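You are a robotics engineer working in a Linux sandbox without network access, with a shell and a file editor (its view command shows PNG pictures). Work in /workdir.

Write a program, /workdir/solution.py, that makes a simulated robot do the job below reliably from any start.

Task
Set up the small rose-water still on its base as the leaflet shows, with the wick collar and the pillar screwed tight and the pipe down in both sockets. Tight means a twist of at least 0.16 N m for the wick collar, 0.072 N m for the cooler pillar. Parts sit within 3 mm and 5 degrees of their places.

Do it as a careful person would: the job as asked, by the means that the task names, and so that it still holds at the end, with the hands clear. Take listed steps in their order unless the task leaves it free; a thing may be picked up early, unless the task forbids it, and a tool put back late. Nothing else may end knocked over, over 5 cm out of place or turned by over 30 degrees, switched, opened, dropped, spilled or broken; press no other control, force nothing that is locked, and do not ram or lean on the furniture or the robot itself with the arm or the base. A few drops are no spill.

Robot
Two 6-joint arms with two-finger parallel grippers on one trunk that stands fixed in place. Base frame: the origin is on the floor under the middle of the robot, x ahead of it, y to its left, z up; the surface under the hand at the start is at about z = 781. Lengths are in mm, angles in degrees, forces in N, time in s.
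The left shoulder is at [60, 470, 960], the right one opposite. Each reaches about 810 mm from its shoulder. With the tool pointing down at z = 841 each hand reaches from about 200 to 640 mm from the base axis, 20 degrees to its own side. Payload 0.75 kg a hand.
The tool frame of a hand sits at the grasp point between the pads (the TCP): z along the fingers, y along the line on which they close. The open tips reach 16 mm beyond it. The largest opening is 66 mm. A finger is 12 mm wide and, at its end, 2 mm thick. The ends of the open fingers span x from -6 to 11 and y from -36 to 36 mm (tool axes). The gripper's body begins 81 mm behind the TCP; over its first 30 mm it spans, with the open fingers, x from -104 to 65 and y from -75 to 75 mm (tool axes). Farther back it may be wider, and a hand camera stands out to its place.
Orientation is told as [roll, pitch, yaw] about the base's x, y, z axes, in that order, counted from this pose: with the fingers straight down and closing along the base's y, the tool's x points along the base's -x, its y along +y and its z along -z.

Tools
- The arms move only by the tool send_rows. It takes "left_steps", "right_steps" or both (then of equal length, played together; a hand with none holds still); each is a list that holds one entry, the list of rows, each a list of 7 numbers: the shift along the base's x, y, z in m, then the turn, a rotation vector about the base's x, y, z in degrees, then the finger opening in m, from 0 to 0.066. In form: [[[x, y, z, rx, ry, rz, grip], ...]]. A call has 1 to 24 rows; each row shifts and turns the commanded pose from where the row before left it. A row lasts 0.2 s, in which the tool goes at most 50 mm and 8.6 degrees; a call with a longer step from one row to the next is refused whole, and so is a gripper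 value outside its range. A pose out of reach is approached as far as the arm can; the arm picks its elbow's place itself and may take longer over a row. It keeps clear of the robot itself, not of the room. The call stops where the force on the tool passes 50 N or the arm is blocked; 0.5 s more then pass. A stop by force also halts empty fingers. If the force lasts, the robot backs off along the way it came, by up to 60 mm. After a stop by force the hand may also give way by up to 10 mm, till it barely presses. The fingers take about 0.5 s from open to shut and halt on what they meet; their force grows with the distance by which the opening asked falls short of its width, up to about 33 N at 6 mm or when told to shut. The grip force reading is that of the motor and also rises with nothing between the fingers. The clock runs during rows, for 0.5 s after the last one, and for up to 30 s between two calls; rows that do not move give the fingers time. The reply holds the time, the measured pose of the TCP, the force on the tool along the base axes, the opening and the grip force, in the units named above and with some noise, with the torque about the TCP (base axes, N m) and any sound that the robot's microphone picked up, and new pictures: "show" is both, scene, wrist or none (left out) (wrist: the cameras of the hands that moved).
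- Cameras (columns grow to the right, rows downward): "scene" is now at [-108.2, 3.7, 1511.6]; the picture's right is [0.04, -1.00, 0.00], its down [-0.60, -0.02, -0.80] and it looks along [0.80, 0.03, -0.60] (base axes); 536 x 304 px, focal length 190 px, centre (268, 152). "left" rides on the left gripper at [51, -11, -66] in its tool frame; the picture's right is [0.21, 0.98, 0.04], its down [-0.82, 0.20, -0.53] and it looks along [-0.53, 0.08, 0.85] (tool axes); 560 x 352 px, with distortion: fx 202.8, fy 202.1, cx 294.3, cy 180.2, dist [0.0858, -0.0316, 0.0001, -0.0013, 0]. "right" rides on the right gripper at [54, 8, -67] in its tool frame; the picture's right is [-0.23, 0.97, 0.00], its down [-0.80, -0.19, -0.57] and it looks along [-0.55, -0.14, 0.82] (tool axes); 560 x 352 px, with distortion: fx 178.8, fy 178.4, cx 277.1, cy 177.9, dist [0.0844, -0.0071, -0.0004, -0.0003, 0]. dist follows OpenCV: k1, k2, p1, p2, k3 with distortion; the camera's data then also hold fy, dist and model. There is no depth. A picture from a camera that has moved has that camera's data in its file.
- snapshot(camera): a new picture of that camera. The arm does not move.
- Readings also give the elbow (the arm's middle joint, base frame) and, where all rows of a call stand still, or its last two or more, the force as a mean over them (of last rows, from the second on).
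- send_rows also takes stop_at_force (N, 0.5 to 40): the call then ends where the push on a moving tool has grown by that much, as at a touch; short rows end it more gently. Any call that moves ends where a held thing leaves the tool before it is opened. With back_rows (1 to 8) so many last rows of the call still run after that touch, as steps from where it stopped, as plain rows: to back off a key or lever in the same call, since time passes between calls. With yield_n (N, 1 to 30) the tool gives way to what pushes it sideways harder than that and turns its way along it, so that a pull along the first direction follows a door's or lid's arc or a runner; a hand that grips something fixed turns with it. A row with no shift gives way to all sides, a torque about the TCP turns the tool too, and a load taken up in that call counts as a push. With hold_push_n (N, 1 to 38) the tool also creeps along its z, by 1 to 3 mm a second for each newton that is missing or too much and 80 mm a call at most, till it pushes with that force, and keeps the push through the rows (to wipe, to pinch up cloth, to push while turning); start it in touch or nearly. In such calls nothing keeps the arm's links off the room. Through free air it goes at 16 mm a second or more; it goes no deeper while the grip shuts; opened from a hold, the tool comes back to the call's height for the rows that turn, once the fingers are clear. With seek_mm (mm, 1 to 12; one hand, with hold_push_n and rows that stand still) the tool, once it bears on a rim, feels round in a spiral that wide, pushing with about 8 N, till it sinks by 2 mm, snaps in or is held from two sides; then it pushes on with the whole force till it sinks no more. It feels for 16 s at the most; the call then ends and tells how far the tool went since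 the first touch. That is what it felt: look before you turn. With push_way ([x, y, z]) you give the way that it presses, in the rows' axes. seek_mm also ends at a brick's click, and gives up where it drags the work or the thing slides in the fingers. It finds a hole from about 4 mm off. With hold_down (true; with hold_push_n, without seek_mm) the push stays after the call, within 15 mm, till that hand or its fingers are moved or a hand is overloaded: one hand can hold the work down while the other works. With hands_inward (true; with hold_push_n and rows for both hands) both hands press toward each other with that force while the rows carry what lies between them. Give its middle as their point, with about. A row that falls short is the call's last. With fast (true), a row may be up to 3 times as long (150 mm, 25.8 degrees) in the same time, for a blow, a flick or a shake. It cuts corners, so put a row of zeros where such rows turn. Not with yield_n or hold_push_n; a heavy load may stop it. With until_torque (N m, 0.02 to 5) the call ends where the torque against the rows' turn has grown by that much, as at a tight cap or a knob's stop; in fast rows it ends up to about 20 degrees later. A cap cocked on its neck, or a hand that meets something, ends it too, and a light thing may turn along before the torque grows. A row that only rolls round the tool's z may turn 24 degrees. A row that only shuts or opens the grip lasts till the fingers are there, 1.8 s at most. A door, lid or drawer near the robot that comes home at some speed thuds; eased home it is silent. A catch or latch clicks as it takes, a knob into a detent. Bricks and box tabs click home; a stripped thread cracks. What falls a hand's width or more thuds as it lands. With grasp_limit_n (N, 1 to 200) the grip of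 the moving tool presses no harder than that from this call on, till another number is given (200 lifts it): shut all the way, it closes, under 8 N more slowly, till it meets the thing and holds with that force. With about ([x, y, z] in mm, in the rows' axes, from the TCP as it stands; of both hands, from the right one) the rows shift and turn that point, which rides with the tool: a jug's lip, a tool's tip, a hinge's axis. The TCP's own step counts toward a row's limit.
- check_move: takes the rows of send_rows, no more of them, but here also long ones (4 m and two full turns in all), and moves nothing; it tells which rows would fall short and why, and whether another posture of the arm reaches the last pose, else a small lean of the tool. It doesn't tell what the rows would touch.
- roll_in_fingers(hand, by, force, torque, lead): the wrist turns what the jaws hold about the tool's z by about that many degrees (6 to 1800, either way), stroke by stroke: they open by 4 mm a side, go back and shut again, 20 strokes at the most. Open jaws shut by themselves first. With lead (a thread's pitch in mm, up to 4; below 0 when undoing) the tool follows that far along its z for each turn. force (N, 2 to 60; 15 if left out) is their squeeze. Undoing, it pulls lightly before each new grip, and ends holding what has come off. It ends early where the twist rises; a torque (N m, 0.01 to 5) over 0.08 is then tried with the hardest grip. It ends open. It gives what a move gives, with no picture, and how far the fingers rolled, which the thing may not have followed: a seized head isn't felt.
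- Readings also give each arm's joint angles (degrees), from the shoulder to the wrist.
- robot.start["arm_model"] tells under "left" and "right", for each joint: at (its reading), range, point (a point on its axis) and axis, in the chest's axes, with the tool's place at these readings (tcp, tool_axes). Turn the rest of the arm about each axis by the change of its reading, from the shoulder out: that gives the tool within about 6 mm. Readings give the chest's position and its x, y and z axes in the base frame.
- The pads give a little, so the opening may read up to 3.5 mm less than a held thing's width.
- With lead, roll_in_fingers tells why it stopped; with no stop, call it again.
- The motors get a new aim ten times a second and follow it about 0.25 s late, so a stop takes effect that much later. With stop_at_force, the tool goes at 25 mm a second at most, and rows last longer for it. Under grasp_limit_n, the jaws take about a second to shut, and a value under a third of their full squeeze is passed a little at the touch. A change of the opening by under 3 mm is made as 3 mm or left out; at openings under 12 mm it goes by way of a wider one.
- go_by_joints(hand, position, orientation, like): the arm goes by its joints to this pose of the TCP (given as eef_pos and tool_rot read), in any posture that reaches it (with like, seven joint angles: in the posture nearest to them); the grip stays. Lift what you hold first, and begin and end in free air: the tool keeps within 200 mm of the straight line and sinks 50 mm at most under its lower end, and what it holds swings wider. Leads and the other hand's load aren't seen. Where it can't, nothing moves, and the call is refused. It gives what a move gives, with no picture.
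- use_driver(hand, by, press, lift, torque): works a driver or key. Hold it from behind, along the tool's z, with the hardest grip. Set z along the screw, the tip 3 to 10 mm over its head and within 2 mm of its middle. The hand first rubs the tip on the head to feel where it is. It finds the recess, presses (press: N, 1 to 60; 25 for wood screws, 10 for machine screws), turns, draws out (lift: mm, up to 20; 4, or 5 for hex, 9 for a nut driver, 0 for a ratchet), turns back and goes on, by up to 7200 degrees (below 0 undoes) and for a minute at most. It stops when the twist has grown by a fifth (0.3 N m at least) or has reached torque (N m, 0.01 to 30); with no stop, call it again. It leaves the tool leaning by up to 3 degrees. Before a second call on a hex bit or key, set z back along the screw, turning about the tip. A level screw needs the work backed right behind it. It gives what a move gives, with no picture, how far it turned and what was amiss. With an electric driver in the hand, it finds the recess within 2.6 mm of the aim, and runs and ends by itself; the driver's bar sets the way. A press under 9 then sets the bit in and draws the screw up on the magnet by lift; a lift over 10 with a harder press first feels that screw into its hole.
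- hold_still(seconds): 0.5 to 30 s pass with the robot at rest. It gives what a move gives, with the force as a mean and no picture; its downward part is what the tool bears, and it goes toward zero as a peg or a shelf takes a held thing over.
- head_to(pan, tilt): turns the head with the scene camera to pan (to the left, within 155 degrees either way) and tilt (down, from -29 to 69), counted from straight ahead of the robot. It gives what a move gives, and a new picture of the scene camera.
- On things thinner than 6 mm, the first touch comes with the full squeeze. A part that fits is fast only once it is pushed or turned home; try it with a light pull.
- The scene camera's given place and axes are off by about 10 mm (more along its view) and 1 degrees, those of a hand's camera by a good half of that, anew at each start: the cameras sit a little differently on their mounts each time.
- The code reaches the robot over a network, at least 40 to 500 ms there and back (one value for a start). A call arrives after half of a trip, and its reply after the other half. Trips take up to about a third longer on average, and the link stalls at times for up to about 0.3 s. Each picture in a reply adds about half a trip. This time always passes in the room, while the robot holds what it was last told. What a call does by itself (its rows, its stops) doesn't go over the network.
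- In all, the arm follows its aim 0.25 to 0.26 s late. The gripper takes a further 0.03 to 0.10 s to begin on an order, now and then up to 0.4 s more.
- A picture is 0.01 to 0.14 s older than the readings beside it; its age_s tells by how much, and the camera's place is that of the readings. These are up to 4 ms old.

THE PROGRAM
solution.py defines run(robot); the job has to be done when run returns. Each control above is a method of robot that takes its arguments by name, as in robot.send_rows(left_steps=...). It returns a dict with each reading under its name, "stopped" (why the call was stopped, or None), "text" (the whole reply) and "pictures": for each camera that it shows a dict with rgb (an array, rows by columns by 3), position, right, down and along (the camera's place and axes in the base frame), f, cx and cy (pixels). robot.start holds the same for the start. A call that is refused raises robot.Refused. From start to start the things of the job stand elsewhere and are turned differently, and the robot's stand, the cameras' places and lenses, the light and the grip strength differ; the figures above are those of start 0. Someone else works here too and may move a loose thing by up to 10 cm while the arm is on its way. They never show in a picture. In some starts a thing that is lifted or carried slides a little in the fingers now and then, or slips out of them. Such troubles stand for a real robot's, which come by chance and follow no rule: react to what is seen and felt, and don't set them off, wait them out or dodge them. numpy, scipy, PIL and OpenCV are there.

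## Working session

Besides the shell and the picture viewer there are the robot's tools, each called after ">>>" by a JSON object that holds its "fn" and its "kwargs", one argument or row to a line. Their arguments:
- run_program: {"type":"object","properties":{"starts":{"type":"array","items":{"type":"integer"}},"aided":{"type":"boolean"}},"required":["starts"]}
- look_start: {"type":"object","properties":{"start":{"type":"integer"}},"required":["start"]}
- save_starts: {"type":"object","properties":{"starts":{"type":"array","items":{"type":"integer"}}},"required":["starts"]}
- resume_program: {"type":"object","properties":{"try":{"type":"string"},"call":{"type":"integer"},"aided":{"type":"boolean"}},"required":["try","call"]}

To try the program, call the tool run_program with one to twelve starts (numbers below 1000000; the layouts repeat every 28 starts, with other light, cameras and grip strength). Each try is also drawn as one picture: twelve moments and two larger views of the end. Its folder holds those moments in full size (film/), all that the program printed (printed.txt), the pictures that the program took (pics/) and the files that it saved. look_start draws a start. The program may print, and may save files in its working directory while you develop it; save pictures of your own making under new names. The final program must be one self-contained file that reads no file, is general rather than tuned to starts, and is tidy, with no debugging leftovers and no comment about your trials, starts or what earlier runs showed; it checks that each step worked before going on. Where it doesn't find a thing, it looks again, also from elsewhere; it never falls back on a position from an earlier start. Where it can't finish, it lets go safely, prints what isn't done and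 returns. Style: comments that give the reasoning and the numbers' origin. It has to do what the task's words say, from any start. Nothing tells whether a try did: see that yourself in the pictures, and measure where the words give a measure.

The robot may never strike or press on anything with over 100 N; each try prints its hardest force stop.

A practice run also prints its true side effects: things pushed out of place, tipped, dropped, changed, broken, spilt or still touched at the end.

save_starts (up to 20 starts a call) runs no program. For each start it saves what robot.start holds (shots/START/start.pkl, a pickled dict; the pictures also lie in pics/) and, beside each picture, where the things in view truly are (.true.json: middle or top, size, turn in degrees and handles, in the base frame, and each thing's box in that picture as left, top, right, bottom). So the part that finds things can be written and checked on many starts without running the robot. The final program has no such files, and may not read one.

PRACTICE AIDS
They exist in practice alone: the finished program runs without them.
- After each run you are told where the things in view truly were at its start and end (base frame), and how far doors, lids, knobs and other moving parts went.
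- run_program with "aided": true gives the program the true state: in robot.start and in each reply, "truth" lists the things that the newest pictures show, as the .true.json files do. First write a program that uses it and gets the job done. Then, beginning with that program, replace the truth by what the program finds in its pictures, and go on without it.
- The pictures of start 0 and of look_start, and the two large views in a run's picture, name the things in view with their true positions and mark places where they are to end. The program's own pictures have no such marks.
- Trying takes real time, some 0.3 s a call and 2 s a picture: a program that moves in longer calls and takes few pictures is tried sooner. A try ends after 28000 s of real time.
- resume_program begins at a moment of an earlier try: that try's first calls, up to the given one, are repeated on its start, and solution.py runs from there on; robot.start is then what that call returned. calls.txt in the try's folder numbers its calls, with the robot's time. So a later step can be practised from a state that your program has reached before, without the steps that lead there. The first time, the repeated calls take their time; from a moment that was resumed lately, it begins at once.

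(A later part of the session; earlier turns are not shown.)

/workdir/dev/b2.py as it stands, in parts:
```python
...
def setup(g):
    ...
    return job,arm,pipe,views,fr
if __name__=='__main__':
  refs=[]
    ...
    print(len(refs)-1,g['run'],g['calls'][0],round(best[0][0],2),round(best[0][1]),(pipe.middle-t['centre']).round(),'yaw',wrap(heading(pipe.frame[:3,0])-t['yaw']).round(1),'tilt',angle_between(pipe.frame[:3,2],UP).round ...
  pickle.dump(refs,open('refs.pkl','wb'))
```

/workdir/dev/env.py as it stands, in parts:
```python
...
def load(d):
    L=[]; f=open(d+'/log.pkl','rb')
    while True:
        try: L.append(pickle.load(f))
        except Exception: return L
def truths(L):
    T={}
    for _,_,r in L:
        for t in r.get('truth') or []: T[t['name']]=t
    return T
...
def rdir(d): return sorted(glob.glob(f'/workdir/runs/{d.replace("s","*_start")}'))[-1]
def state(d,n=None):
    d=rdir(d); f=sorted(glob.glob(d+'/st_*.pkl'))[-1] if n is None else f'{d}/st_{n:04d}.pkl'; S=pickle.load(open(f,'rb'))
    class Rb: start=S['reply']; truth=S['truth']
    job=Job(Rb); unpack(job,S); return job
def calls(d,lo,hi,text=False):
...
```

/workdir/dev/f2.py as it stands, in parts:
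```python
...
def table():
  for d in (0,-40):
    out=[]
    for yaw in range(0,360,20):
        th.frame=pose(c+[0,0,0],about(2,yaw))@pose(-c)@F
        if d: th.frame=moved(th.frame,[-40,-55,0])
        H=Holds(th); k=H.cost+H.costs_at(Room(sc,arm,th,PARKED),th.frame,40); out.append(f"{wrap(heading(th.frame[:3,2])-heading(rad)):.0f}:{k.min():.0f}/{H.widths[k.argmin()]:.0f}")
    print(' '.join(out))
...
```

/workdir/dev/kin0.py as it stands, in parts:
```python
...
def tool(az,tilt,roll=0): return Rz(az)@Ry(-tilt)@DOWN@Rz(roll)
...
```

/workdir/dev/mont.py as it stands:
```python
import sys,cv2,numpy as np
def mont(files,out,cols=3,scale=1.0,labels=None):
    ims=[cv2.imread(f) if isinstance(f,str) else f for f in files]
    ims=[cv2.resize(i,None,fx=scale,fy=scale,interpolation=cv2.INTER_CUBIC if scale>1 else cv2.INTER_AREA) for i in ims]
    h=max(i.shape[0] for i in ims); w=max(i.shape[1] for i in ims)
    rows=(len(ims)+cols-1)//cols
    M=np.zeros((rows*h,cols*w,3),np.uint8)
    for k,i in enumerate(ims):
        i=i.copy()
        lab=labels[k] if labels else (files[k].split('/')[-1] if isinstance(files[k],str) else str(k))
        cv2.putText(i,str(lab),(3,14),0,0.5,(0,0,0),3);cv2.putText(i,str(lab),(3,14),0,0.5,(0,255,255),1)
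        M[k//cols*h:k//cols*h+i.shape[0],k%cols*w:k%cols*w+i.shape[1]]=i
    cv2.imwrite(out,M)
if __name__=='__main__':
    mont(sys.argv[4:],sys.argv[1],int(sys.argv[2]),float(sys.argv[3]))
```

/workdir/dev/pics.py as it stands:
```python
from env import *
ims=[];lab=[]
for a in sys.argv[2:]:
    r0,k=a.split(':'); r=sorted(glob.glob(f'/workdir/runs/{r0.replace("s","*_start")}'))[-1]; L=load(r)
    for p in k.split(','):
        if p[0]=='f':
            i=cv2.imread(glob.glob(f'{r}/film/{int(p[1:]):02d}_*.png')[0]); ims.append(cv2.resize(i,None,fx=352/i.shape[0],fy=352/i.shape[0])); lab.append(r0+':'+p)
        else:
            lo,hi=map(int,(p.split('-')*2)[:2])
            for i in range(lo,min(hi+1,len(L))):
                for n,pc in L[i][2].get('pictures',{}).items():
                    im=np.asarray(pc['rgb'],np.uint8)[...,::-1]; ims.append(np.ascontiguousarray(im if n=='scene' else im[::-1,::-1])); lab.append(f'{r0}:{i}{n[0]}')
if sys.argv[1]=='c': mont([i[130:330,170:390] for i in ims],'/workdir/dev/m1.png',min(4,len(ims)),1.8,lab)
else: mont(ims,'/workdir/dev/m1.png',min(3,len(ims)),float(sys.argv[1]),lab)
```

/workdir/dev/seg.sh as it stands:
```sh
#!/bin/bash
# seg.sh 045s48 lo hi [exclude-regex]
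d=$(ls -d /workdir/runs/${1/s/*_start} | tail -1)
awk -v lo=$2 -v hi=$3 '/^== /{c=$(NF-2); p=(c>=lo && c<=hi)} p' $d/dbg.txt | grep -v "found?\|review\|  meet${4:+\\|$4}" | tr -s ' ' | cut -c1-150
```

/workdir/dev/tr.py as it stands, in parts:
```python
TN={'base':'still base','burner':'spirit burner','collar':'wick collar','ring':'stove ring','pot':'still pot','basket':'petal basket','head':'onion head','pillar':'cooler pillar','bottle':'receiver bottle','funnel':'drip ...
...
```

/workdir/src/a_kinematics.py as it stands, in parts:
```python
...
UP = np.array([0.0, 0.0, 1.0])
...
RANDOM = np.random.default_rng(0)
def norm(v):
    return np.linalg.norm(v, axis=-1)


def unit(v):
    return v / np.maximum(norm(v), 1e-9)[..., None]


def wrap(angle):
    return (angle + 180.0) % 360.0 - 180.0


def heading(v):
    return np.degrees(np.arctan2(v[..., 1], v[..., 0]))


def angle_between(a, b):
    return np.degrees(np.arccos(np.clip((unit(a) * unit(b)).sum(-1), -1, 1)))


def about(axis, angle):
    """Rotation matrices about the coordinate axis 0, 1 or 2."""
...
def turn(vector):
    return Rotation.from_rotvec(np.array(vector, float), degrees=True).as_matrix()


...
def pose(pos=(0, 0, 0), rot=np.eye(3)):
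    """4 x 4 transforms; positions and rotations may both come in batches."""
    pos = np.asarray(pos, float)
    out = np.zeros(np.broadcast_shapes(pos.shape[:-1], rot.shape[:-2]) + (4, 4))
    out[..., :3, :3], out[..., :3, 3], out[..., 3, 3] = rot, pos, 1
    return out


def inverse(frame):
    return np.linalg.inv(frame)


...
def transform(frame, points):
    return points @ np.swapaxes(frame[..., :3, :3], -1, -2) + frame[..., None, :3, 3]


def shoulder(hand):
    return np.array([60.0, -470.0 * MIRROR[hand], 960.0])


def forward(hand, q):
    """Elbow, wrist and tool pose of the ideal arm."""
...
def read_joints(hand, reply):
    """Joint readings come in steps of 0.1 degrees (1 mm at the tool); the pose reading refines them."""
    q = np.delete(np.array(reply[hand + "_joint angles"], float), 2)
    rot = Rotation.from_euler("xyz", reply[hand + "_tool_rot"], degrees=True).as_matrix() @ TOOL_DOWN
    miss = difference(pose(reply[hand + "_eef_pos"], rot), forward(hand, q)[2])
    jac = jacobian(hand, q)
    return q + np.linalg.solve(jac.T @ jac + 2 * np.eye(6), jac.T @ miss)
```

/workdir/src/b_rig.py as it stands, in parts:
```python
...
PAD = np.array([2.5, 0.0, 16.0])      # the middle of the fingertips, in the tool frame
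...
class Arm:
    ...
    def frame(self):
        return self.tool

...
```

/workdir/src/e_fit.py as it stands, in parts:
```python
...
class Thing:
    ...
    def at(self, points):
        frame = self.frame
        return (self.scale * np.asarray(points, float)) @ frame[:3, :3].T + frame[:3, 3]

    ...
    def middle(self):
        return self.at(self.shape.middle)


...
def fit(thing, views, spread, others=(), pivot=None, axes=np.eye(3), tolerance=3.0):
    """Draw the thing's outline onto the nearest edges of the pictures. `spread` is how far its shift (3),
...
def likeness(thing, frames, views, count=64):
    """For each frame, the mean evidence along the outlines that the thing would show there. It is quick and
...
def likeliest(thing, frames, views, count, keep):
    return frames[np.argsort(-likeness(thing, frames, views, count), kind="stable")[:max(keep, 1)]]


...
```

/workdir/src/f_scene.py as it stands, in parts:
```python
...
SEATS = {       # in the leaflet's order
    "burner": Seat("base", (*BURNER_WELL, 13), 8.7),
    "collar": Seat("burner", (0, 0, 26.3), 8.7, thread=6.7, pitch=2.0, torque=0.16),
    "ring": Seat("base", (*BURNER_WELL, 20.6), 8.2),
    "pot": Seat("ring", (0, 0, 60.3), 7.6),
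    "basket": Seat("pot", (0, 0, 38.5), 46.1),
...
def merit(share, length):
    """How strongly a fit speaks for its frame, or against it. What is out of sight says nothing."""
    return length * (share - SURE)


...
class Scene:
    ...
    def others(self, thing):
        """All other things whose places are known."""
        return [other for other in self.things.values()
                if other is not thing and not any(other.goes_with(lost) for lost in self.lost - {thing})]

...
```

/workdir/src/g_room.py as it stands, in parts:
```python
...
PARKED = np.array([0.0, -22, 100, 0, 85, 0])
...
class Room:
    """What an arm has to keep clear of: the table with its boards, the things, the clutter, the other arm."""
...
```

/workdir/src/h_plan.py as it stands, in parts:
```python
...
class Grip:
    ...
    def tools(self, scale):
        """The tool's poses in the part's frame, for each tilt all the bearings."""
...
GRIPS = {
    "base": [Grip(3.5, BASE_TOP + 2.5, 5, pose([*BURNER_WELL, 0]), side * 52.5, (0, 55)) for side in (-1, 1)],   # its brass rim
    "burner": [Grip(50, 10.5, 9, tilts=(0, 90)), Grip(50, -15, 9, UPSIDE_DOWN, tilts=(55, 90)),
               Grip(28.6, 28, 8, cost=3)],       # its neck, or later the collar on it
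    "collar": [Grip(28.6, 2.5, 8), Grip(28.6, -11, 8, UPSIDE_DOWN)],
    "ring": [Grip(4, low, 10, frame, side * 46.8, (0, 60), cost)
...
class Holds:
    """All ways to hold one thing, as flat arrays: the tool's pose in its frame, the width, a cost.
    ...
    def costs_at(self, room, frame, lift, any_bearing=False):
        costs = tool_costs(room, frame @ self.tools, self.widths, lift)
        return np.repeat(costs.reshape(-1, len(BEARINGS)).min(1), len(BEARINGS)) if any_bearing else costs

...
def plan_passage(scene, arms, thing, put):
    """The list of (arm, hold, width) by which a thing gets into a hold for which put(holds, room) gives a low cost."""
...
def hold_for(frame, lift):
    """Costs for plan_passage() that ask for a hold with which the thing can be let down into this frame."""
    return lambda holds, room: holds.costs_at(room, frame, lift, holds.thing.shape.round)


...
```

```bash
cd /workdir
sed -i 's/^def dbg(\*a): pass/import env; env.dbg=lambda *a: 0/' dev/b1.py dev/b2.py
cat > dev/b3.py <<'EOF'
from b2 import *
refs=pickle.load(open('refs.pkl','rb'))
def slipped(arm, frames, share):
    thing = arm.load
    steps = RANDOM.uniform(-1, 1, (len(frames), 7)) * share * [24, 8, 24, 12, 80, 12, 180]
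    pads, section = arm.tool @ pose(PAD - 8 * UP), GRIPS[thing.name][0].frame * np.array([1,1,1,thing.scale]); section[3,3]=1
    return pads @ pose(steps[:, :3], turn(steps[:, 3:6])) @ inverse(pads) @ frames @ section @ pose(rot=about(2, steps[:, 6])) @ inverse(section)
def find_load(scene, arm, views, N=20000):
    thing, before = arm.load, arm.load.frame
    seeds = before @ pose(rot=about(2, [0, 180]))
    frames = slipped(arm, seeds[np.arange(N) % 2], RANDOM.uniform(0.05, 1, (N, 1)))
    frames = likeliest(thing, frames, views, 16, 500)
    marks = thing.scale * thing.shape.edge[::50]
    for share in (0.2, 0.12, 0.08, 0.05):
        frames = likeliest(thing, np.vstack([frames, slipped(arm, np.repeat(frames, 6, 0), share)]), views, 32, 3000)
        # one per cell
        cells = np.rint(transform(frames, marks[[0, len(marks)//3, 2*len(marks)//3]]).reshape(-1, 9) / (80*share))
        frames = frames[np.sort(np.unique(cells, axis=0, return_index=True)[1])[:400]]
    frames = likeliest(thing, frames, views, 64, 400)
    trials = []
    frames = np.vstack([before[None], frames])
    while len(frames) and len(trials) < 7:
        thing.frame = frames[0]
        r = fit(thing, views, [3, 3, 3, 3, 3, 3, 0], scene.others(thing))
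        trials.append((merit(*r), r, thing.frame))
        frames = frames[norm(transform(frames - frames[0], marks)).max(1) > 6]
    k=max(range(len(trials)),key=lambda k:trials[k][0])
    _, r, thing.frame = trials[k]
    return r,k
if __name__=='__main__':
  mag=float(sys.argv[1]); bad=0; T=0; ks=[]
  for i,(g,ref) in enumerate(zip(cases,refs)):
    if len(sys.argv)>2 and str(i) not in sys.argv[2:]: continue
    job,arm,pipe,views,fr=setup(g)
    pipe.frame=slipped(arm,ref[1][None],mag)[0]; t0=time.time()
    r,k=(job.scene.find_load(arm,views),0) if hasattr(job.scene,'find_load') else find_load(job.scene,arm,views); T+=time.time()-t0; ks.append(k)
    e=min(norm(transform(pipe.frame@pose(rot=about(2,a))-ref[1],SEATS['pipe'].tips)).max() for a in (0,180)); flip=pipe.frame[:3,0]@ref[1][:3,0]<0
    if e>2.5 or flip:
        w=merit(*r)<merit(*ref[0]); bad+=w; t=g['truth']
        print(i,g['run'],'err',round(e,1),'flip'*int(flip),np.round(r,2),np.round(ref[0],2),'WORSE'*int(w),'yaw',wrap(2*(heading(pipe.frame[:3,0])-t['yaw'])).round()/2,'tilt',angle_between(pipe.frame[:3,2],UP).round(),t['tilt'],flush=True)
  print('bad',bad,'time',T/len(ks),np.bincount(ks))
EOF
cd dev; (OMP_NUM_THREADS=1 python3 b3.py 0.15 > o1.txt & OMP_NUM_THREADS=1 python3 b3.py 0.6 > o2.txt; wait); cat o1.txt o2.txt | tr -s ' ' | head -50
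```

```text
0 041s11 err 1.2 flip [ 0.58 803.26] [ 0.61 844.9 ] WORSE yaw 2.0 tilt 1.0 0
1 041s12 err 3.1 [ 0.66 553.63] [ 0.72 552.83] WORSE yaw -1.0 tilt 1.0 1
2 041s14 err 8.6 [ 0.72 903.94] [ 0.58 898.59] yaw -1.0 tilt 0.0 1
3 041s15 err 4.6 [ 0.63 640.94] [ 0.59 647.35] yaw 2.5 tilt 2.0 0
5 041s16 err 4.2 [ 0.66 492.98] [ 0.67 492.87] WORSE yaw -0.0 tilt 1.0 2
6 041s16 err 19.8 flip [ 0.44 796.7 ] [ 0.56 782.7 ] WORSE yaw 1.5 tilt 15.0 5
7 041s16 err 4.6 flip [ 0.5 567.21] [ 0.6 497.53] WORSE yaw 0.5 tilt 1.0 2
8 041s16 err 4.9 [ 0.63 726.27] [ 0.62 717.13] yaw -0.5 tilt 4.0 2
9 041s16 err 98.2 [ 0.46 283.33] [ 0.43 602.98] WORSE yaw -19.5 tilt 91.0 3
11 041s17 err 13.7 [ 0.56 537.36] [ 0.37 608.69] yaw -0.5 tilt 1.0 1
13 041s21 err 6.4 [ 0.57 783.93] [ 0.58 763.44] WORSE yaw -0.0 tilt 1.0 1
14 041s21 err 3.2 [ 0.51 930.59] [ 0.55 921.81] WORSE yaw -0.0 tilt 3.0 1
16 041s6 err 4.5 [ 0.58 651.27] [ 0.64 638.14] WORSE yaw -1.0 tilt 3.0 0
18 042s1 err 3.6 [ 0.62 954.88] [ 0.55 970.28] yaw -0.5 tilt 2.0 1
19 042s10 err 5.6 [ 0.58 1040.36] [ 0.57 1040.12] yaw -2.0 tilt 2.0 1
20 042s10 err 6.6 [ 0.64 456.24] [ 0.68 454.98] WORSE yaw -1.5 tilt 3.0 1
22 042s10 err 3.5 [ 0.6 912.89] [ 0.61 913.18] WORSE yaw 2.0 tilt 7.0 7
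26 042s19 err 140.4 flip [ 0.61 262.73] [ 0.69 663.35] WORSE yaw -6.0 tilt 137.0 1
30 042s22 err 2.0 flip [ 0.64 907.04] [ 0.66 977.84] WORSE yaw -0.5 tilt 1.0 1
31 042s25 err 4.4 flip [ 0.43 936.35] [ 0.54 908.04] WORSE yaw 1.0 tilt 3.0 1
35 043s28 err 17.7 [ 0.46 724.03] [ 0.4 751.06] yaw 1.0 tilt 7.0 3
36 043s28 err 6.6 [ 0.74 232.23] [ 0.59 259.62] yaw -0.5 tilt 3.0 3
37 043s31 err 3.9 flip [ 0.6 1152.44] [ 0.61 1124.64] WORSE yaw 0.5 tilt 2.0 1
41 043s35 err 4.4 [ 0.65 1093.68] [ 0.61 1081.41] yaw 1.0 tilt 2.0 1
44 043s37 err 2.7 [ 0.68 616.45] [ 0.6 604.34] yaw 1.0 tilt 2.0 2
45 043s41 err 7.5 [ 0.56 858.44] [ 0.56 856.82] yaw 1.0 tilt 2.0 1
46 043s41 err 4.8 [ 0.47 441.06] [ 0.46 450.45] yaw -1.0 tilt 1.0 1
48 043s44 err 3.5 [ 0.71 498.58] [ 0.75 490.24] WORSE yaw 0.5 tilt 1.0 1
50 043s55 err 5.1 [ 0.62 471.7 ] [ 0.64 462.29] WORSE yaw -1.5 tilt 1.0 1
51 045s42 err 5.8 [ 0.65 1029.62] [ 0.5 993.76] yaw -0.0 tilt 1.0 1
52 045s42 err 14.5 [ 0.55 388.44] [ 0.48 470.33] yaw 7.5 tilt 6.0 1
53 045s45 err 138.0 flip [ 0.24 632.8 ] [ 0.48 848.18] WORSE yaw -25.5 tilt 100.0 1
54 045s45 err 5.0 [ 0.62 693.87] [ 0.53 672.12] yaw -0.0 tilt 1.0 0
55 045s49 err 20.2 [ 1. 174.26] [ 0.37 175.7 ] yaw 1.0 tilt 15.0 15
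56 045s53 err 5.9 [ 0.65 719.9 ] [ 0.62 732.16] yaw -1.0 tilt 3.0 1
57 045s53 err 5.4 [ 0.71 362.49] [ 0.81 369.57] WORSE yaw -2.0 tilt 3.0 3
59 045s60 err 2.9 [ 0.5 886.95] [ 0.52 888.65] WORSE yaw -2.0 tilt 3.0 1
61 045s72 err 3.6 [ 0.6 788.65] [ 0.64 770.92] WORSE yaw -1.5 tilt 5.0 1
62 045s72 err 9.1 [ 0.68 292.02] [ 0.74 294.3 ] WORSE yaw 3.5 tilt 10.0 5
63 045s80 err 4.4 [ 0.53 774.31] [ 0.6 782.37] WORSE yaw -1.0 tilt 6.0 5
64 045s80 err 3.3 [ 0.62 1126.95] [ 0.58 1125.79] yaw 0.5 tilt 8.0 9
65 045s80 err 11.9 [ 0.54 1233.17] [ 0.53 1241.56] yaw 2.5 tilt 14.0 8
66 045s80 err 2.9 [ 0.51 1022.69] [ 0.5 1032.23] yaw -1.5 tilt 9.0 5
68 045s80 err 6.2 [ 0.64 486.19] [ 0.71 455.1 ] WORSE yaw 1.0 tilt 1.0 1
bad 24 time 0.27815473597982654 [ 0 33 14 10 7 1 4]
0 041s11 err 97.4 [ 0.5 434.15] [ 0.61 844.9 ] WORSE yaw 3.0 tilt 87.0 0
1 041s12 err 113.7 [ 0.39 363.6 ] [ 0.72 552.83] WORSE yaw -8.0 tilt 89.0 1
2 041s14 err 8.2 flip [ 0.61 836.33] [ 0.58 898.59] yaw -2.5 tilt 4.0 1
3 041s15 err 103.0 flip [ 0.34 330.13] [ 0.59 647.35] WORSE yaw 1.5 tilt 80.0 0
4 041s15 err 25.7 flip [ 0.43 538.53] [ 0.65 547.5 ] WORSE yaw 5.5 tilt 14.0 1
```

```bash
cd /workdir; cat > dev/b3.py <<'EOF'
from b2 import *
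refs=pickle.load(open('refs.pkl','rb'))
PLAY=np.array([14, 4, 25, 3, 80, 180.])
def gripframe(arm):
    thing, across = arm.load, arm.tool[:3, 1]
    side = unit(np.cross(across, (thing.frame @ GRIPS[thing.name][0].frame)[:3, 2]))
    return pose(thing.at(arm.pinch), np.c_[side, across, np.cross(side, across)])
def slipped(grip, slips, frame):
    return grip @ pose(slips[..., :3], about(0, slips[..., 3]) @ about(1, slips[..., 4]) @ about(2, slips[..., 5])) @ inverse(grip) @ frame
def find_load(scene, arm, views, N=40000):
    thing, before, grip = arm.load, arm.load.frame, gripframe(arm)
    slips = RANDOM.uniform(-1, 1, (N, 6)) * PLAY * np.where([1,0,1,0,1,1], RANDOM.uniform(0.1, 1, (N, 6)), 1)
    STEP=np.array([2.5, 1.5, 2.5, 1, 2.5, 5])
    for count, share in ((16, 2), (32, 1), (64, 0.5), (64, 0)):
        slips = slips[np.argsort(-likeness(thing, slipped(grip, slips, before), views, count))]
        slips = slips[np.sort(np.unique(np.rint(slips[:, 4:] / STEP[4:]), axis=0, return_index=True)[1])[:300]]
        if share: slips = np.repeat(slips, 20, 0); slips += RANDOM.normal(0, share, slips.shape) * STEP
    best, trials = -np.inf, 0
    starts = [before, *slipped(grip, slips[:20], before)]
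    for k in range(70):
        thing.frame = starts[k] if k < len(starts) else slipped(gripframe(arm), RANDOM.normal(0, 0.6, 6) * STEP, thing.frame)
        r = fit(thing, views, [*STEP, 0], scene.others(thing), arm.pinch, gripframe(arm)[:3, :3], 2)
        if merit(*r) > best: best, frame, res, kk = merit(*r), thing.frame, r, k
        thing.frame = frame
    return res, kk//10
if __name__=='__main__':
  mag=float(sys.argv[1]); bad=0; T=0; ks=[]; out=[]
  for i,(g,ref) in enumerate(zip(cases,refs)):
    if len(sys.argv)>2 and str(i) not in sys.argv[2:]: continue
    job,arm,pipe,views,fr=setup(g); RANDOM.bit_generator.advance(int(time.time())+int(mag*1e6)); pipe.frame=ref[1]
    pipe.frame=slipped(gripframe(arm),RANDOM.uniform(-1,1,6)*PLAY*[mag,.5,mag,.3,mag,mag],ref[1]); t0=time.time()
    r,k=(job.find_load(arm,views),0) if hasattr(job,'find_load') else find_load(job.scene,arm,views); T+=time.time()-t0; ks.append(k)
    e=norm(transform(pipe.frame-ref[1],SEATS['pipe'].tips)).max(); out.append((r,pipe.frame))
    if e>2.5:
        w=merit(*r)<merit(*ref[0]); bad+=w; t=g['truth']
        print(i,g['run'],'err',round(e,1),np.round(r,2),np.round(ref[0],2),'WORSE'*int(w),'yaw',wrap(2*(heading(pipe.frame[:3,0])-t['yaw'])).round()/2,'tilt',angle_between(pipe.frame[:3,2],UP).round(),t['tilt'],flush=True)
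  print('bad',bad,'time',T/len(ks),np.bincount(ks)); pickle.dump(out,open(f'out{mag}.pkl','wb'))
EOF
cat > dev/b4.py <<'EOF'
import pickle,glob
refs=pickle.load(open('refs.pkl','rb'))
for f in glob.glob('out0*.pkl'):
    o=pickle.load(open(f,'rb'))
    if len(o)==len(refs): refs=[max(a,b,key=lambda r:r[0][1]*(r[0][0]-.33)) for a,b in zip(refs,o)]
pickle.dump(refs,open('refs.pkl','wb'))
EOF
cd dev; (OMP_NUM_THREADS=1 python3 b3.py 0.05 > o1.txt & OMP_NUM_THREADS=1 python3 b3.py 0.1 > o2.txt; wait); tail -n1 o1.txt; python3 b4.py; (OMP_NUM_THREADS=1 python3 b3.py 0.15 > o1.txt & OMP_NUM_THREADS=1 python3 b3.py 0.6 > o2.txt; wait);  cat o1.txt o2.txt | tr -s ' ' | head -40
```

```text
bad 6 time 1.6715849551601687 [ 4  0 10 11 12 20 12]
1 041s12 err 11.8 [ 0.72 553.26] [ 0.72 568.55] WORSE yaw 0.0 tilt 0.0 1
3 041s15 err 13.6 [ 0.55 622.74] [ 0.66 632.61] WORSE yaw 1.5 tilt 5.0 0
7 041s16 err 16.2 [ 0.61 503.27] [ 0.71 480.85] WORSE yaw -0.5 tilt 3.0 2
9 041s16 err 129.8 [ 0.46 267.49] [ 0.45 599.3 ] WORSE yaw -46.0 tilt 92.0 3
10 041s16 err 3.2 [ 0.6 789.75] [ 0.65 803.07] WORSE yaw 0.5 tilt 2.0 1
13 041s21 err 3.7 [ 0.59 764.3 ] [ 0.6 764.23] WORSE yaw 0.5 tilt 0.0 1
14 041s21 err 2.5 [ 0.55 923.24] [ 0.57 916.48] WORSE yaw -0.5 tilt 2.0 1
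35 043s28 err 10.8 [ 0.76 677.31] [ 0.56 714.82] yaw 0.5 tilt 1.0 3
36 043s28 err 29.1 [ 0.85 138.53] [ 0.86 132.53] yaw 0.5 tilt 179.0 3
37 043s31 err 4.2 [ 0.61 1119.56] [ 0.62 1160.47] WORSE yaw -0.0 tilt 0.0 1
46 043s41 err 9.5 [ 0.58 343.22] [ 0.61 317.24] WORSE yaw 5.0 tilt 91.0 1
48 043s44 err 4.4 [ 0.75 526.46] [ 0.75 508.59] yaw 0.5 tilt 1.0 1
50 043s55 err 4.1 [ 0.62 478.79] [ 0.65 464.56] WORSE yaw -0.0 tilt 2.0 1
55 045s49 err 75.1 [ 0.24 297.91] [ 0.42 174.7 ] WORSE yaw -17.0 tilt 19.0 15
62 045s72 err 10.2 [ 0.75 281.98] [ 0.76 291.98] WORSE yaw 2.5 tilt 11.0 5
66 045s80 err 2.6 [ 0.52 1021.15] [ 0.54 1020.46] WORSE yaw -1.5 tilt 9.0 5
68 045s80 err 11.3 [ 0.66 547.7 ] [ 0.72 459.61] yaw -0.0 tilt 1.0 1
bad 13 time 1.7204681997713835 [ 4 2 9 12 14 10 18]
0 041s11 err 11.7 [ 0.6 824.78] [ 0.76 840.87] WORSE yaw -3.0 tilt 2.0 0
1 041s12 err 11.9 [ 0.64 586.34] [ 0.72 568.55] WORSE yaw 1.0 tilt 2.0 1
4 041s15 err 5.7 [ 0.67 547.33] [ 0.67 539.97] yaw 3.0 tilt 3.0 1
6 041s16 err 102.8 [ 0.51 465.35] [ 0.56 782.7 ] WORSE yaw 30.0 tilt 57.0 5
7 041s16 err 143.7 [ 0.54 146.65] [ 0.71 480.85] WORSE yaw 4.0 tilt 142.0 2
11 041s17 err 11.9 [ 0.64 686.76] [ 0.58 694.52] yaw -0.5 tilt 1.0 1
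12 041s20 err 6.1 [ 0.51 795.33] [ 0.68 761.69] WORSE yaw -3.0 tilt 6.0 3
14 041s21 err 3.2 [ 0.55 921.54] [ 0.57 916.48] WORSE yaw -0.5 tilt 2.0 1
16 041s6 err 3.2 [ 0.62 628.8 ] [ 0.65 635.89] WORSE yaw -0.0 tilt 0.0 0
18 042s1 err 3.1 [ 0.62 964. ] [ 0.63 956.48] WORSE yaw -0.0 tilt 1.0 1
26 042s19 err 138.6 [ 0.56 438.49] [ 0.7 653.21] WORSE yaw 6.0 tilt 174.0 1
27 042s2 err 3.7 [ 0.58 820.2 ] [ 0.62 797.18] WORSE yaw 1.5 tilt 2.0 2
31 042s25 err 11.3 [ 0.44 965.31] [ 0.54 908.04] WORSE yaw 3.0 tilt 2.0 1
35 043s28 err 11.0 [ 0.76 674.55] [ 0.56 714.82] yaw 0.5 tilt 1.0 3
36 043s28 err 21.8 [ 0.88 133.17] [ 0.86 132.53] yaw 4.5 tilt 177.0 3
38 043s31 err 4.6 [ 0.65 685.66] [ 0.66 662.15] WORSE yaw -0.5 tilt 3.0 3
40 043s32 err 95.5 [ 0.54 450.28] [ 0.67 793.29] WORSE yaw 0.0 tilt 82.0 1
43 043s37 err 10.6 [ 0.47 803.85] [ 0.68 861.18] WORSE yaw 0.0 tilt 6.0 1
46 043s41 err 6.7 [ 0.6 348.71] [ 0.61 317.24] yaw 11.0 tilt 90.0 1
48 043s44 err 9.1 [ 0.67 512.52] [ 0.75 508.59] WORSE yaw -2.5 tilt 2.0 1
52 045s42 err 8.4 [ 0.66 490.07] [ 0.69 424.81] yaw 3.5 tilt 1.0 1
55 045s49 err 114.1 [0. 0.] [ 0.42 174.7 ] WORSE yaw -50.5 tilt 111.0 15
```

```bash
cd /workdir; for d in runs/04[235]_start*; do awk -v d=$d '/^== /{n=$3} /above/{f=1} /pivot/&&f{f=0; gsub(/[\[\]]/," "); a=sqrt($5*$5+$6*$6+$7*$7); if(a>1.0) printf "%s %s %.1f; ", substr(d,6), n, a}' $d/dbg.txt; done; echo; cat > dev/t10.py <<'EOF'
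from env import *
import env
job=state(sys.argv[1],int(sys.argv[2])); sc=job.scene; th=sc.things[sys.argv[3]]
print(th.middle.round(),th.frame[:3,2].round(2),'table',sc.table.round(),'seat',sc.seat(th.name)[:3,3].round(), [(o.name,(o.middle-th.middle).round()) for o in sc.others(th) if norm(o.middle-th.middle)<150])
seat,lift=sc.seat(th.name),sc.scale*SEATS[th.name].depth+45
H=Holds(th)
for a in job.arms:
    room=Room(sc,a,th,PARKED); take=H.costs_at(room,th.frame,40)+H.cost; put=hold_for(seat,lift)(H,room)+H.cost
    for nm,c in(('take',take),('put',put)):
        o=np.argsort(c)[:4]; print(a.hand,nm,np.isfinite(c).sum(),[(round(c[k]),round(H.widths[k]),round(angle_between(H.tools[k,:3,2],-UP))) for k in o if np.isfinite(c[k])])
try: plan_passage(sc,job.arms,th,hold_for(seat,lift))
except Failure as f: print(f)
EOF
cd dev; python3 t10.py 045s74 1005 funnel | cut -c1-300 | head -16; python3 t10.py 045s72 976 pipe | cut -c1-300 | head -16;  python3 t10.py 045s49 $(ls ../runs/045_start49/st_09* | head -1 | sed 's/.*st_//;s/.pkl//') pipe | cut -c1-300 | head -12
```

```text
042_start1 pipe 1.0; 042_start2 drum 1.2; 042_start25 pipe 1.1; 042_start8 drum 1.1; 043_start32 pipe 1.1; 043_start55 drum 1.1; 045_start80 pipe 1.1; 
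[460. 110. 773.] [0.   0.01 1.  ] table 773.0 seat [458. 109. 846.] [('base', array([  9., -92.,  19.])), ('pillar', array([-58.,  -8., 102.])), ('bottle', array([-2., -1., 51.]))]
left take 0 []
left put 3128 [(0, 42, 10), (0, 42, 10), (0, 42, 10), (0, 42, 10)]
right take 0 []
right put 756 [(13, 42, 80), (13, 42, 80), (13, 42, 80), (13, 42, 80)]
no hand can bring the funnel to its place
[826. 347. 803.] [-0.27 -0.93 -0.26] table 785.0 seat [551.  13. 983.] []
left take 0 []
left put 654 [(2, 18, 56), (2, 18, 57), (2, 18, 62), (2, 18, 58)]
right take 0 []
right put 535 [(2, 18, 58), (2, 18, 63), (2, 18, 61), (2, 18, 57)]
no hand can bring the pipe to its place
[314. 197. 827.] [ 0. -0.  1.] table 779.0 seat [480. -95. 981.] []
left take 2676 [(0, 18, 0), (0, 18, 5), (0, 18, 10), (0, 18, 10)]
left put 241 [(3, 18, 67), (3, 18, 63), (4, 18, 61), (4, 18, 74)]
right take 399 [(2, 18, 48), (2, 18, 45), (2, 18, 51), (2, 18, 48)]
right put 1452 [(1, 18, 31), (1, 18, 33), (1, 18, 32), (1, 18, 36)]
  meet 8.4 [ 414.  156. 1084.] 34.0
pipe 37.8 [('left', 18, 75), ('right', 18, 51)]
```

```bash
cd /workdir; awk '/^== /{exit} /pipe|ends/' runs/045_start72/dbg.txt | tr -s ' ' | cut -c1-90 | head -24; awk '/^== /{exit} /funnel/' runs/045_start74/dbg.txt | tr -s ' ' | cut -c1-90 | head -14; cd dev; python3 - <<'EOF'
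from env import *
for d,n in(('045s72','pipe'),('045s74','funnel')):
    T=truths(load(rdir(d))[:13]); t=T[TN[n]]; print(t['centre'],t['yaw'],t['tilt'],t['size'],T['still base']['size'][0]/318,state(d).scene.scale)
EOF
cat t8.py | head -30
```

```text
 found? pipe [394. 332. 826.] 0.0 [0.29] 0.61 False
 ends -126 -127
 found? funnel [417. 253. 810.] 0.0 [0.31] 0.69 True
 found? funnel [ 398. -397. 814.] 0.0 [0.2] 0.56 True
 found? funnel [477. 312. 806.] 0.0 [0.22] 0.45 True
 found? funnel [547. 337. 813.] 0.0 [0.15] 0.64 True
 found? funnel [720. 356. 789.] 0.0 [0.14] 0.26 False
 found? funnel [439. 119. 812.] 0.0 [0.13] 0.22 False
 found? funnel [461. 110. 775.] 2.0 [0.48] 0.95 False
 found? funnel [417. 254. 808.] 0.0 [0.31] 0.64 True
 found? funnel [483. 310. 800.] 0.0 [0.25] 0.73 True
 found? funnel [454. 116. 788.] 0.0 [0.28] 0.43 False
[393.0, 329.0, 828.0] 120.0 3 [180.0, 19.0, 84.0] 1.0125786163522013 1.0161297734694386
[329.0, -242.0, 787.0] -169.0 62 [43.0, 41.0, 40.0] 1.0031446540880504 1.003238068667889
from env import *
d=sys.argv[1]; L=load(rdir(d)); last=None
for i in range(int(sys.argv[2]),int(sys.argv[3])):
    n,a,r=L[i]; T={t['name']:t for t in r.get('truth') or []}
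    s=' | '.join(f"{k} {np.array(T[TN[k]]['centre']).astype(int)} y{T[TN[k]]['yaw']:.0f} t{T[TN[k]]['tilt']}" for k in sys.argv[4].split(',') if TN[k] in T)
    if s!=last or r.get('heard'): print(i,r.get('time_s'),s,r.get('heard') or ''); last=s
```

```bash
cd /workdir; awk '/^== recover pot/{p=1} /^== seat basket/{exit} p&&/pipe/' runs/045_start72/dbg.txt | tr -s ' ' | cut -c1-90 | head -14; cd dev; python3 t8.py 045s72 1 1030 pipe,drum,bottle | cut -c1-150 | head -20; cd ..; dev/seg.sh 045s72 349 394 | head -20; cd dev; python3 pics.py 0.9 045s72:f3,f4,364-395
```

```text
 review pipe 0.41 194 [-0.2 0.3 -0.1 0.5 0.1 0.1]
 found? pipe [530. 384. 846.] 0.0 [0.12] 0.28 True
 found? pipe [ 797. -606. 829.] 0.0 [0.12] 0.25 False
 found? pipe [ 825. -620. 828.] 0.0 [0.11] 0.26 False
 found? pipe [507. 700. 829.] 0.0 [0.12] 0.37 False
 found? pipe [506. 674. 826.] 0.0 [0.1] 0.32 False
 found? pipe [ 789. -758. 828.] 0.0 [0.09] 0.17 False
 found? pipe [826. 347. 803.] 105.0 [0.22] 0.43 False
 found? pipe [534. 428. 832.] 0.0 [0.11] 0.45 True
 found? pipe [562. 401. 830.] 0.0 [0.12] 0.33 True
 found? pipe [535. 409. 830.] 0.0 [0.11] 0.31 True
 found? pipe [438. 403. 833.] 0.0 [0.11] 0.22 False
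 found? pipe [510. 508. 833.] 0.0 [0.12] 0.35 False
 found? pipe [429. 366. 829.] 0.0 [0.1] 0.28 False
1 2.6 pipe [393 329 828] y120 t3 | drum [521 349 841] y122 t0 | bottle [525 495 847] y-178 t0 
828 1409.6 pipe [393 329 828] y120 t3 | drum [521 349 841] y122 t0 | bottle [526 495 847] y-178 t0 
829 1411.9 pipe [393 329 828] y120 t3 | drum [521 349 841] y122 t0 | bottle [525 494 883] y-178 t1 
831 1418.5 pipe [393 329 828] y120 t3 | drum [521 349 841] y122 t0 | bottle [ 521  197 1095] y-150 t24 
832 1423.2 pipe [393 329 828] y120 t3 | drum [521 349 841] y122 t0 | bottle [504 -90 895] y-148 t1 
834 1425.6 pipe [393 329 828] y120 t3 | drum [521 349 841] y122 t0 | bottle [549 -70 878] y-148 t1 
835 1427.0 pipe [393 329 828] y120 t3 | drum [521 349 841] y122 t0 | bottle [549 -71 857] y-148 t1 
837 1428.8 pipe [393 329 828] y120 t3 | drum [521 349 841] y122 t0 | bottle [549 -70 852] y-149 t1 
838 1429.7 pipe [393 329 828] y120 t3 | drum [521 349 841] y122 t0 | bottle [549 -71 851] y-149 t1 
839 1430.6 pipe [393 329 828] y120 t3 | drum [521 349 841] y122 t0 | bottle [549 -71 849] y-149 t1 
840 1431.6 pipe [393 329 828] y120 t3 | drum [521 349 841] y122 t0 | bottle [549 -71 848] y-149 t1 
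841 1432.7 pipe [393 329 828] y120 t3 | drum [521 349 841] y122 t0 | bottle [549 -72 846] y-149 t1 
842 1433.9 pipe [393 329 828] y120 t3 | drum [521 349 841] y122 t0 | bottle [550 -71 843] y-149 t1 
843 1435.0 pipe [393 329 828] y120 t3 | drum [521 349 841] y122 t0 | bottle [550 -72 843] y-148 t1 
844 1435.9 pipe [393 329 828] y120 t3 | drum [521 349 841] y122 t0 | bottle [550 -72 842] y-149 t1 
845 1436.9 pipe [393 329 828] y120 t3 | drum [521 349 841] y122 t0 | bottle [549 -71 840] y-148 t1 
846 1437.8 pipe [393 329 828] y120 t3 | drum [521 349 841] y122 t0 | bottle [549 -71 839] y-148 t1 
848 1439.8 pipe [393 329 828] y120 t3 | drum [521 349 841] y122 t0 | bottle [549 -71 837] y-149 t1 
849 1440.7 pipe [393 329 828] y120 t3 | drum [521 349 841] y122 t0 | bottle [550 -72 837] y-149 t1 
851 1443.1 pipe [393 329 828] y120 t3 | drum [521 349 841] y122 t0 | bottle [550 -72 837] y-149 t0 
== seat pot call 349 t 603.4
pot 4.8 [('right', 57, 45)]
 check pot 0.62 885 [ 0.1 -0.5 -0. 0. -0. -0. ]
 check pot 0.57 882 [ 0.2 -0.2 -0.1 -0. 0. -0. ]
 approach [ 0.4 0. 0.4 -0.3 0. 0.2] [3.8, -0.7, 3.9]
 grip 57.8 56.9 33.3
 inhand pot 0.63 621 [ 0.5 -0.3 0. 0.1 0.8 0. ]
 inhand pot 0.74 629 [-1.3 -0.1 0.7 0.1 -1.6 0.1]
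 above 8 [1.2 7. ] 0.4 [1.4, -0.5, -2.4]
 above 5 [0.9 4.6] 0.5 [2.2, 0.7, -2.5]
 above 3.5 [1.5 1.9] 0.6 [-5.6, -3.9, -4.8]
 above 2.5 [1.5 2.8] 0.6 [0.7, -0.4, -1.3]
 above 2 [1.1 1.2] 0.6 [4.4, 1.7, -3.0]
 above 2 [0.4 0.3] 0.6 [4.7, 2.1, -3.6]
 TRUE 369 pot [130.6 -22. -53.2] yaw 114 tilt 1 base 547,24,-91
 down [1.4 7.2] [4.4, 2.3, -3.2]
 down [0.8 6.7] [-1.1, -0.6, -1.9]
 down [0.9 4.7] [1.7, -0.2, -2.4]
 down [0.4 4.3] [0.8, -0.3, -2.4]
 down [0.1 2.2] [-8.5, -5.7, -5.1]
```

View /workdir/dev/m1.png

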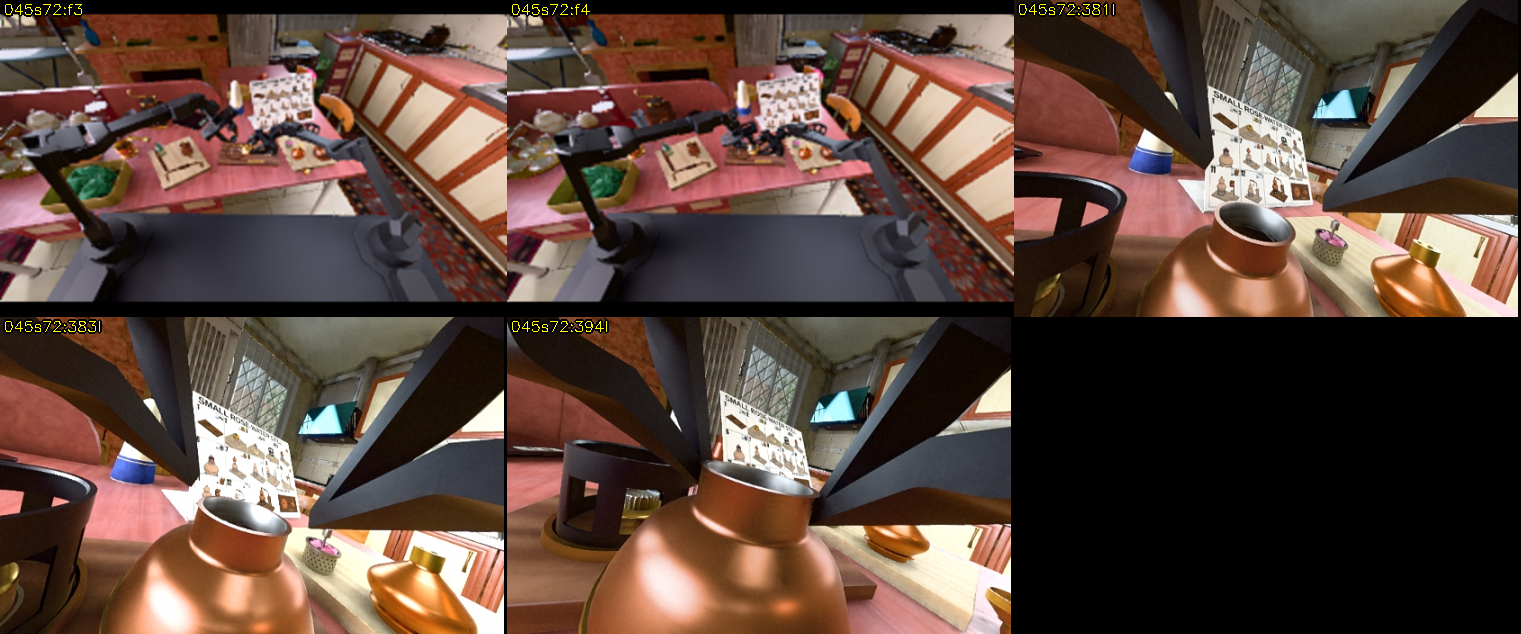

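```bash
cd /workdir; dev/seg.sh 045s72 349 400 "down\|above\|bearer" | sed -n '9,34p'; cd dev; python3 - <<'EOF'
from env import *
L=calls('045s72',387,399)
job=state('045s72',349)
for i in (387,389,391,393,395):
    q=read_joints('left',L[i][2]); elbow, wrist, tool = forward("right", q * [0, 1, 1, 1, 1, 1]); levers = (np.stack([elbow, wrist, tool[..., :3, 3]], -2) - shoulder("right"))[..., 0] / 1000
    print(i,(levers @ [0.87, 0.83, 0.44 + .6]).round(3),end='; ')
EOF
```

```text
 TRUE 369 pot [130.6 -22. -53.2] yaw 114 tilt 1 base 547,24,-91
pot 19.2 [('left', 57, 50)]
 check pot 0.7 850 [-0.6 1.1 -1.1 0. 0.1 -0. ]
 check pot 0.68 810 [-0.2 0.4 0.2 0.1 0. 0. ]
 approach [ 0.4 -0.5 -0.1 0.3 0.1 0.2] [-9.3, 11.2, 3.1]
 grip 57.8 56.9 33.0
FAIL stall
FAIL stall
 inhand pot 0.7 612 [-3.8 -1.1 4.1 0.4 -4.1 -0.5]
 vantage [0. 0. 0.] 0.0 0.0
FAIL pot stopped in row 4 (left hand): the arm was blocked; the commanded pose is now the measured one 395
== recover pot call 395 t 687.0
 inhand pot 0.75 621 [-0.6 0.3 0.6 0.1 -0.5 0.3]
387 l 1 [ 1. -1. -3.] [0. 0. 0.] 66 gap 66.0 668.2 [526. -26. 891.] [ 51.  45.  66. -36.  26.  50.] F [-9. 11.  3.] 
388 l 2 [0. 0. 0.] [0. 0. 0.] 0 gap 57.8 669.5 [526. -26. 891.] [ 51.  45.  66. -37.  26.  50.] F [-6. 10.  2.] 
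389 l 9 [-3. -2. 68.] [-2. -1. -0.] 0 gap 57.8 672.1 [523. -22. 895.] [ 51.  45.  63. -31.  31.  44.] F [  3.  -4. -16.] 
390 l 13 [-46.  20.  -8.] [0. 0. 0.] 0 gap 57.8 675.5 [481.  -4. 892.] [ 54.  38.  78. -41.  27.  57.] F [ 20. -26. -15.] 
391 l 11 [0. 0. 0.] [0. 0. 0.] 0 gap 57.8 678.4 [481.  -4. 892.] [ 54.  38.  78. -41.  27.  57.] F [ 19. -24. -14.] 
392 l 13 [-32.  38.  -5.] [0. 0. 0.] 0 gap 57.8 681.8 [447.  34. 891.] [ 55.  29.  94. -53.  23.  70.] F [ 17. -23. -18.] 
393 l 11 [0. 0. 0.] [0. 0. 0.] 0 gap 57.8 684.7 [446.  34. 891.] [ 55.  29.  94. -53.  23.  70.] F [ 16. -24. -18.] 
394 snapshot 
395 l 10 [103.  75.  56.] [ 3.  6. 14.] 0 gap 57.8 687.0 [447.  37. 894.] [ 54.  29.  92. -44.  27.  61.] F [ 1. -1. -2.] stopped in row 4 (left hand): the arm was blocked; the commanded pose is now the measured one
396 l 9 [ 2. -2. 69.] [-3. -2. -0.] 0 gap 57.8 689.6 [445.  36. 924.] [ 54.  26.  89. -37.  30.  52.] F [  2.  -1. -14.] 
397 snapshot 
398 l 24 [172. 399.   4.] [ 2.  2. 44.] 0 gap 57.8 695.8 [617. 431. 966.] [ 10.  19.  92. -34.  34.  48.] F [ 2. -0. -2.] 
399 go_by_joints 
387 1.372; 389 1.37; 391 1.271; 393 1.149; 395 1.151; 
```

```bash
cd /workdir; cat dev/t9.py; cd dev; python3 t8.py 045s60 980 1221 pipe | cut -c1-70 | awk 'NR<3 || /thud/ || NR%6==0' | head -16; python3 - <<'EOF'
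from env import *
L=load(rdir('045s60')); last=None
for i,(n,a,r) in enumerate(L):
    for t in r.get('truth') or []:
        if 'scale' in t['name'] and (last is None or norm(np.subtract(t['centre'],last))>8): last=t['centre']; print(i,t['centre'],t['size'],t['tilt'])
EOF
```

```text
from env import *
d='045s30'; L=load(rdir(d))
for st,lo,hi in ((137,90,137),(137,139,139),(137,141,141),(260,215,260),(260,261,263),(260,264,266)):
    job=state(d,st); sc=job.scene; t=sc.things['burner']; V=views_of(d,lo,hi,job,L)
    if not V: continue
    f0=t.frame; hs=np.arange(4,30,1.)
    fl=f0@pose(2*hs[:,None]*UP,about(0,180)); o=[]
    for F in (f0[None],fl):
        t.frame=likeliest(t,F,V,64,1)[0]; s,l=match(t,V,[2,2,2,4,4,0],[5,5,5,8,8,8],sc.others(t)); o.append((round(s,2),round(l),round(merit(s,l)),likeness(t,t.frame[None],V).round(2)[0]))
    print(lo,len(V),np.array(o).tolist())
980 1489.1 pipe [ 490 -104 1006] y-100 t13 
981 1491.1 pipe [465 -65 803] y-152 t87 thud
1045 1629.0 pipe [465 -65 803] y-152 t87 thud
1106 1747.0 pipe [463 -74 905] y-153 t86 
1114 1761.7 pipe [ 499 -377  813] y138 t86 
1127 1768.5 pipe [ 500 -377  804] y138 t86 
1205 1912.7 pipe [ 438  -73 1084] y-87 t1 Traceback (most recent call last):
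  File "<stdin>", line 5, in <module>
KeyError: 'size'
```

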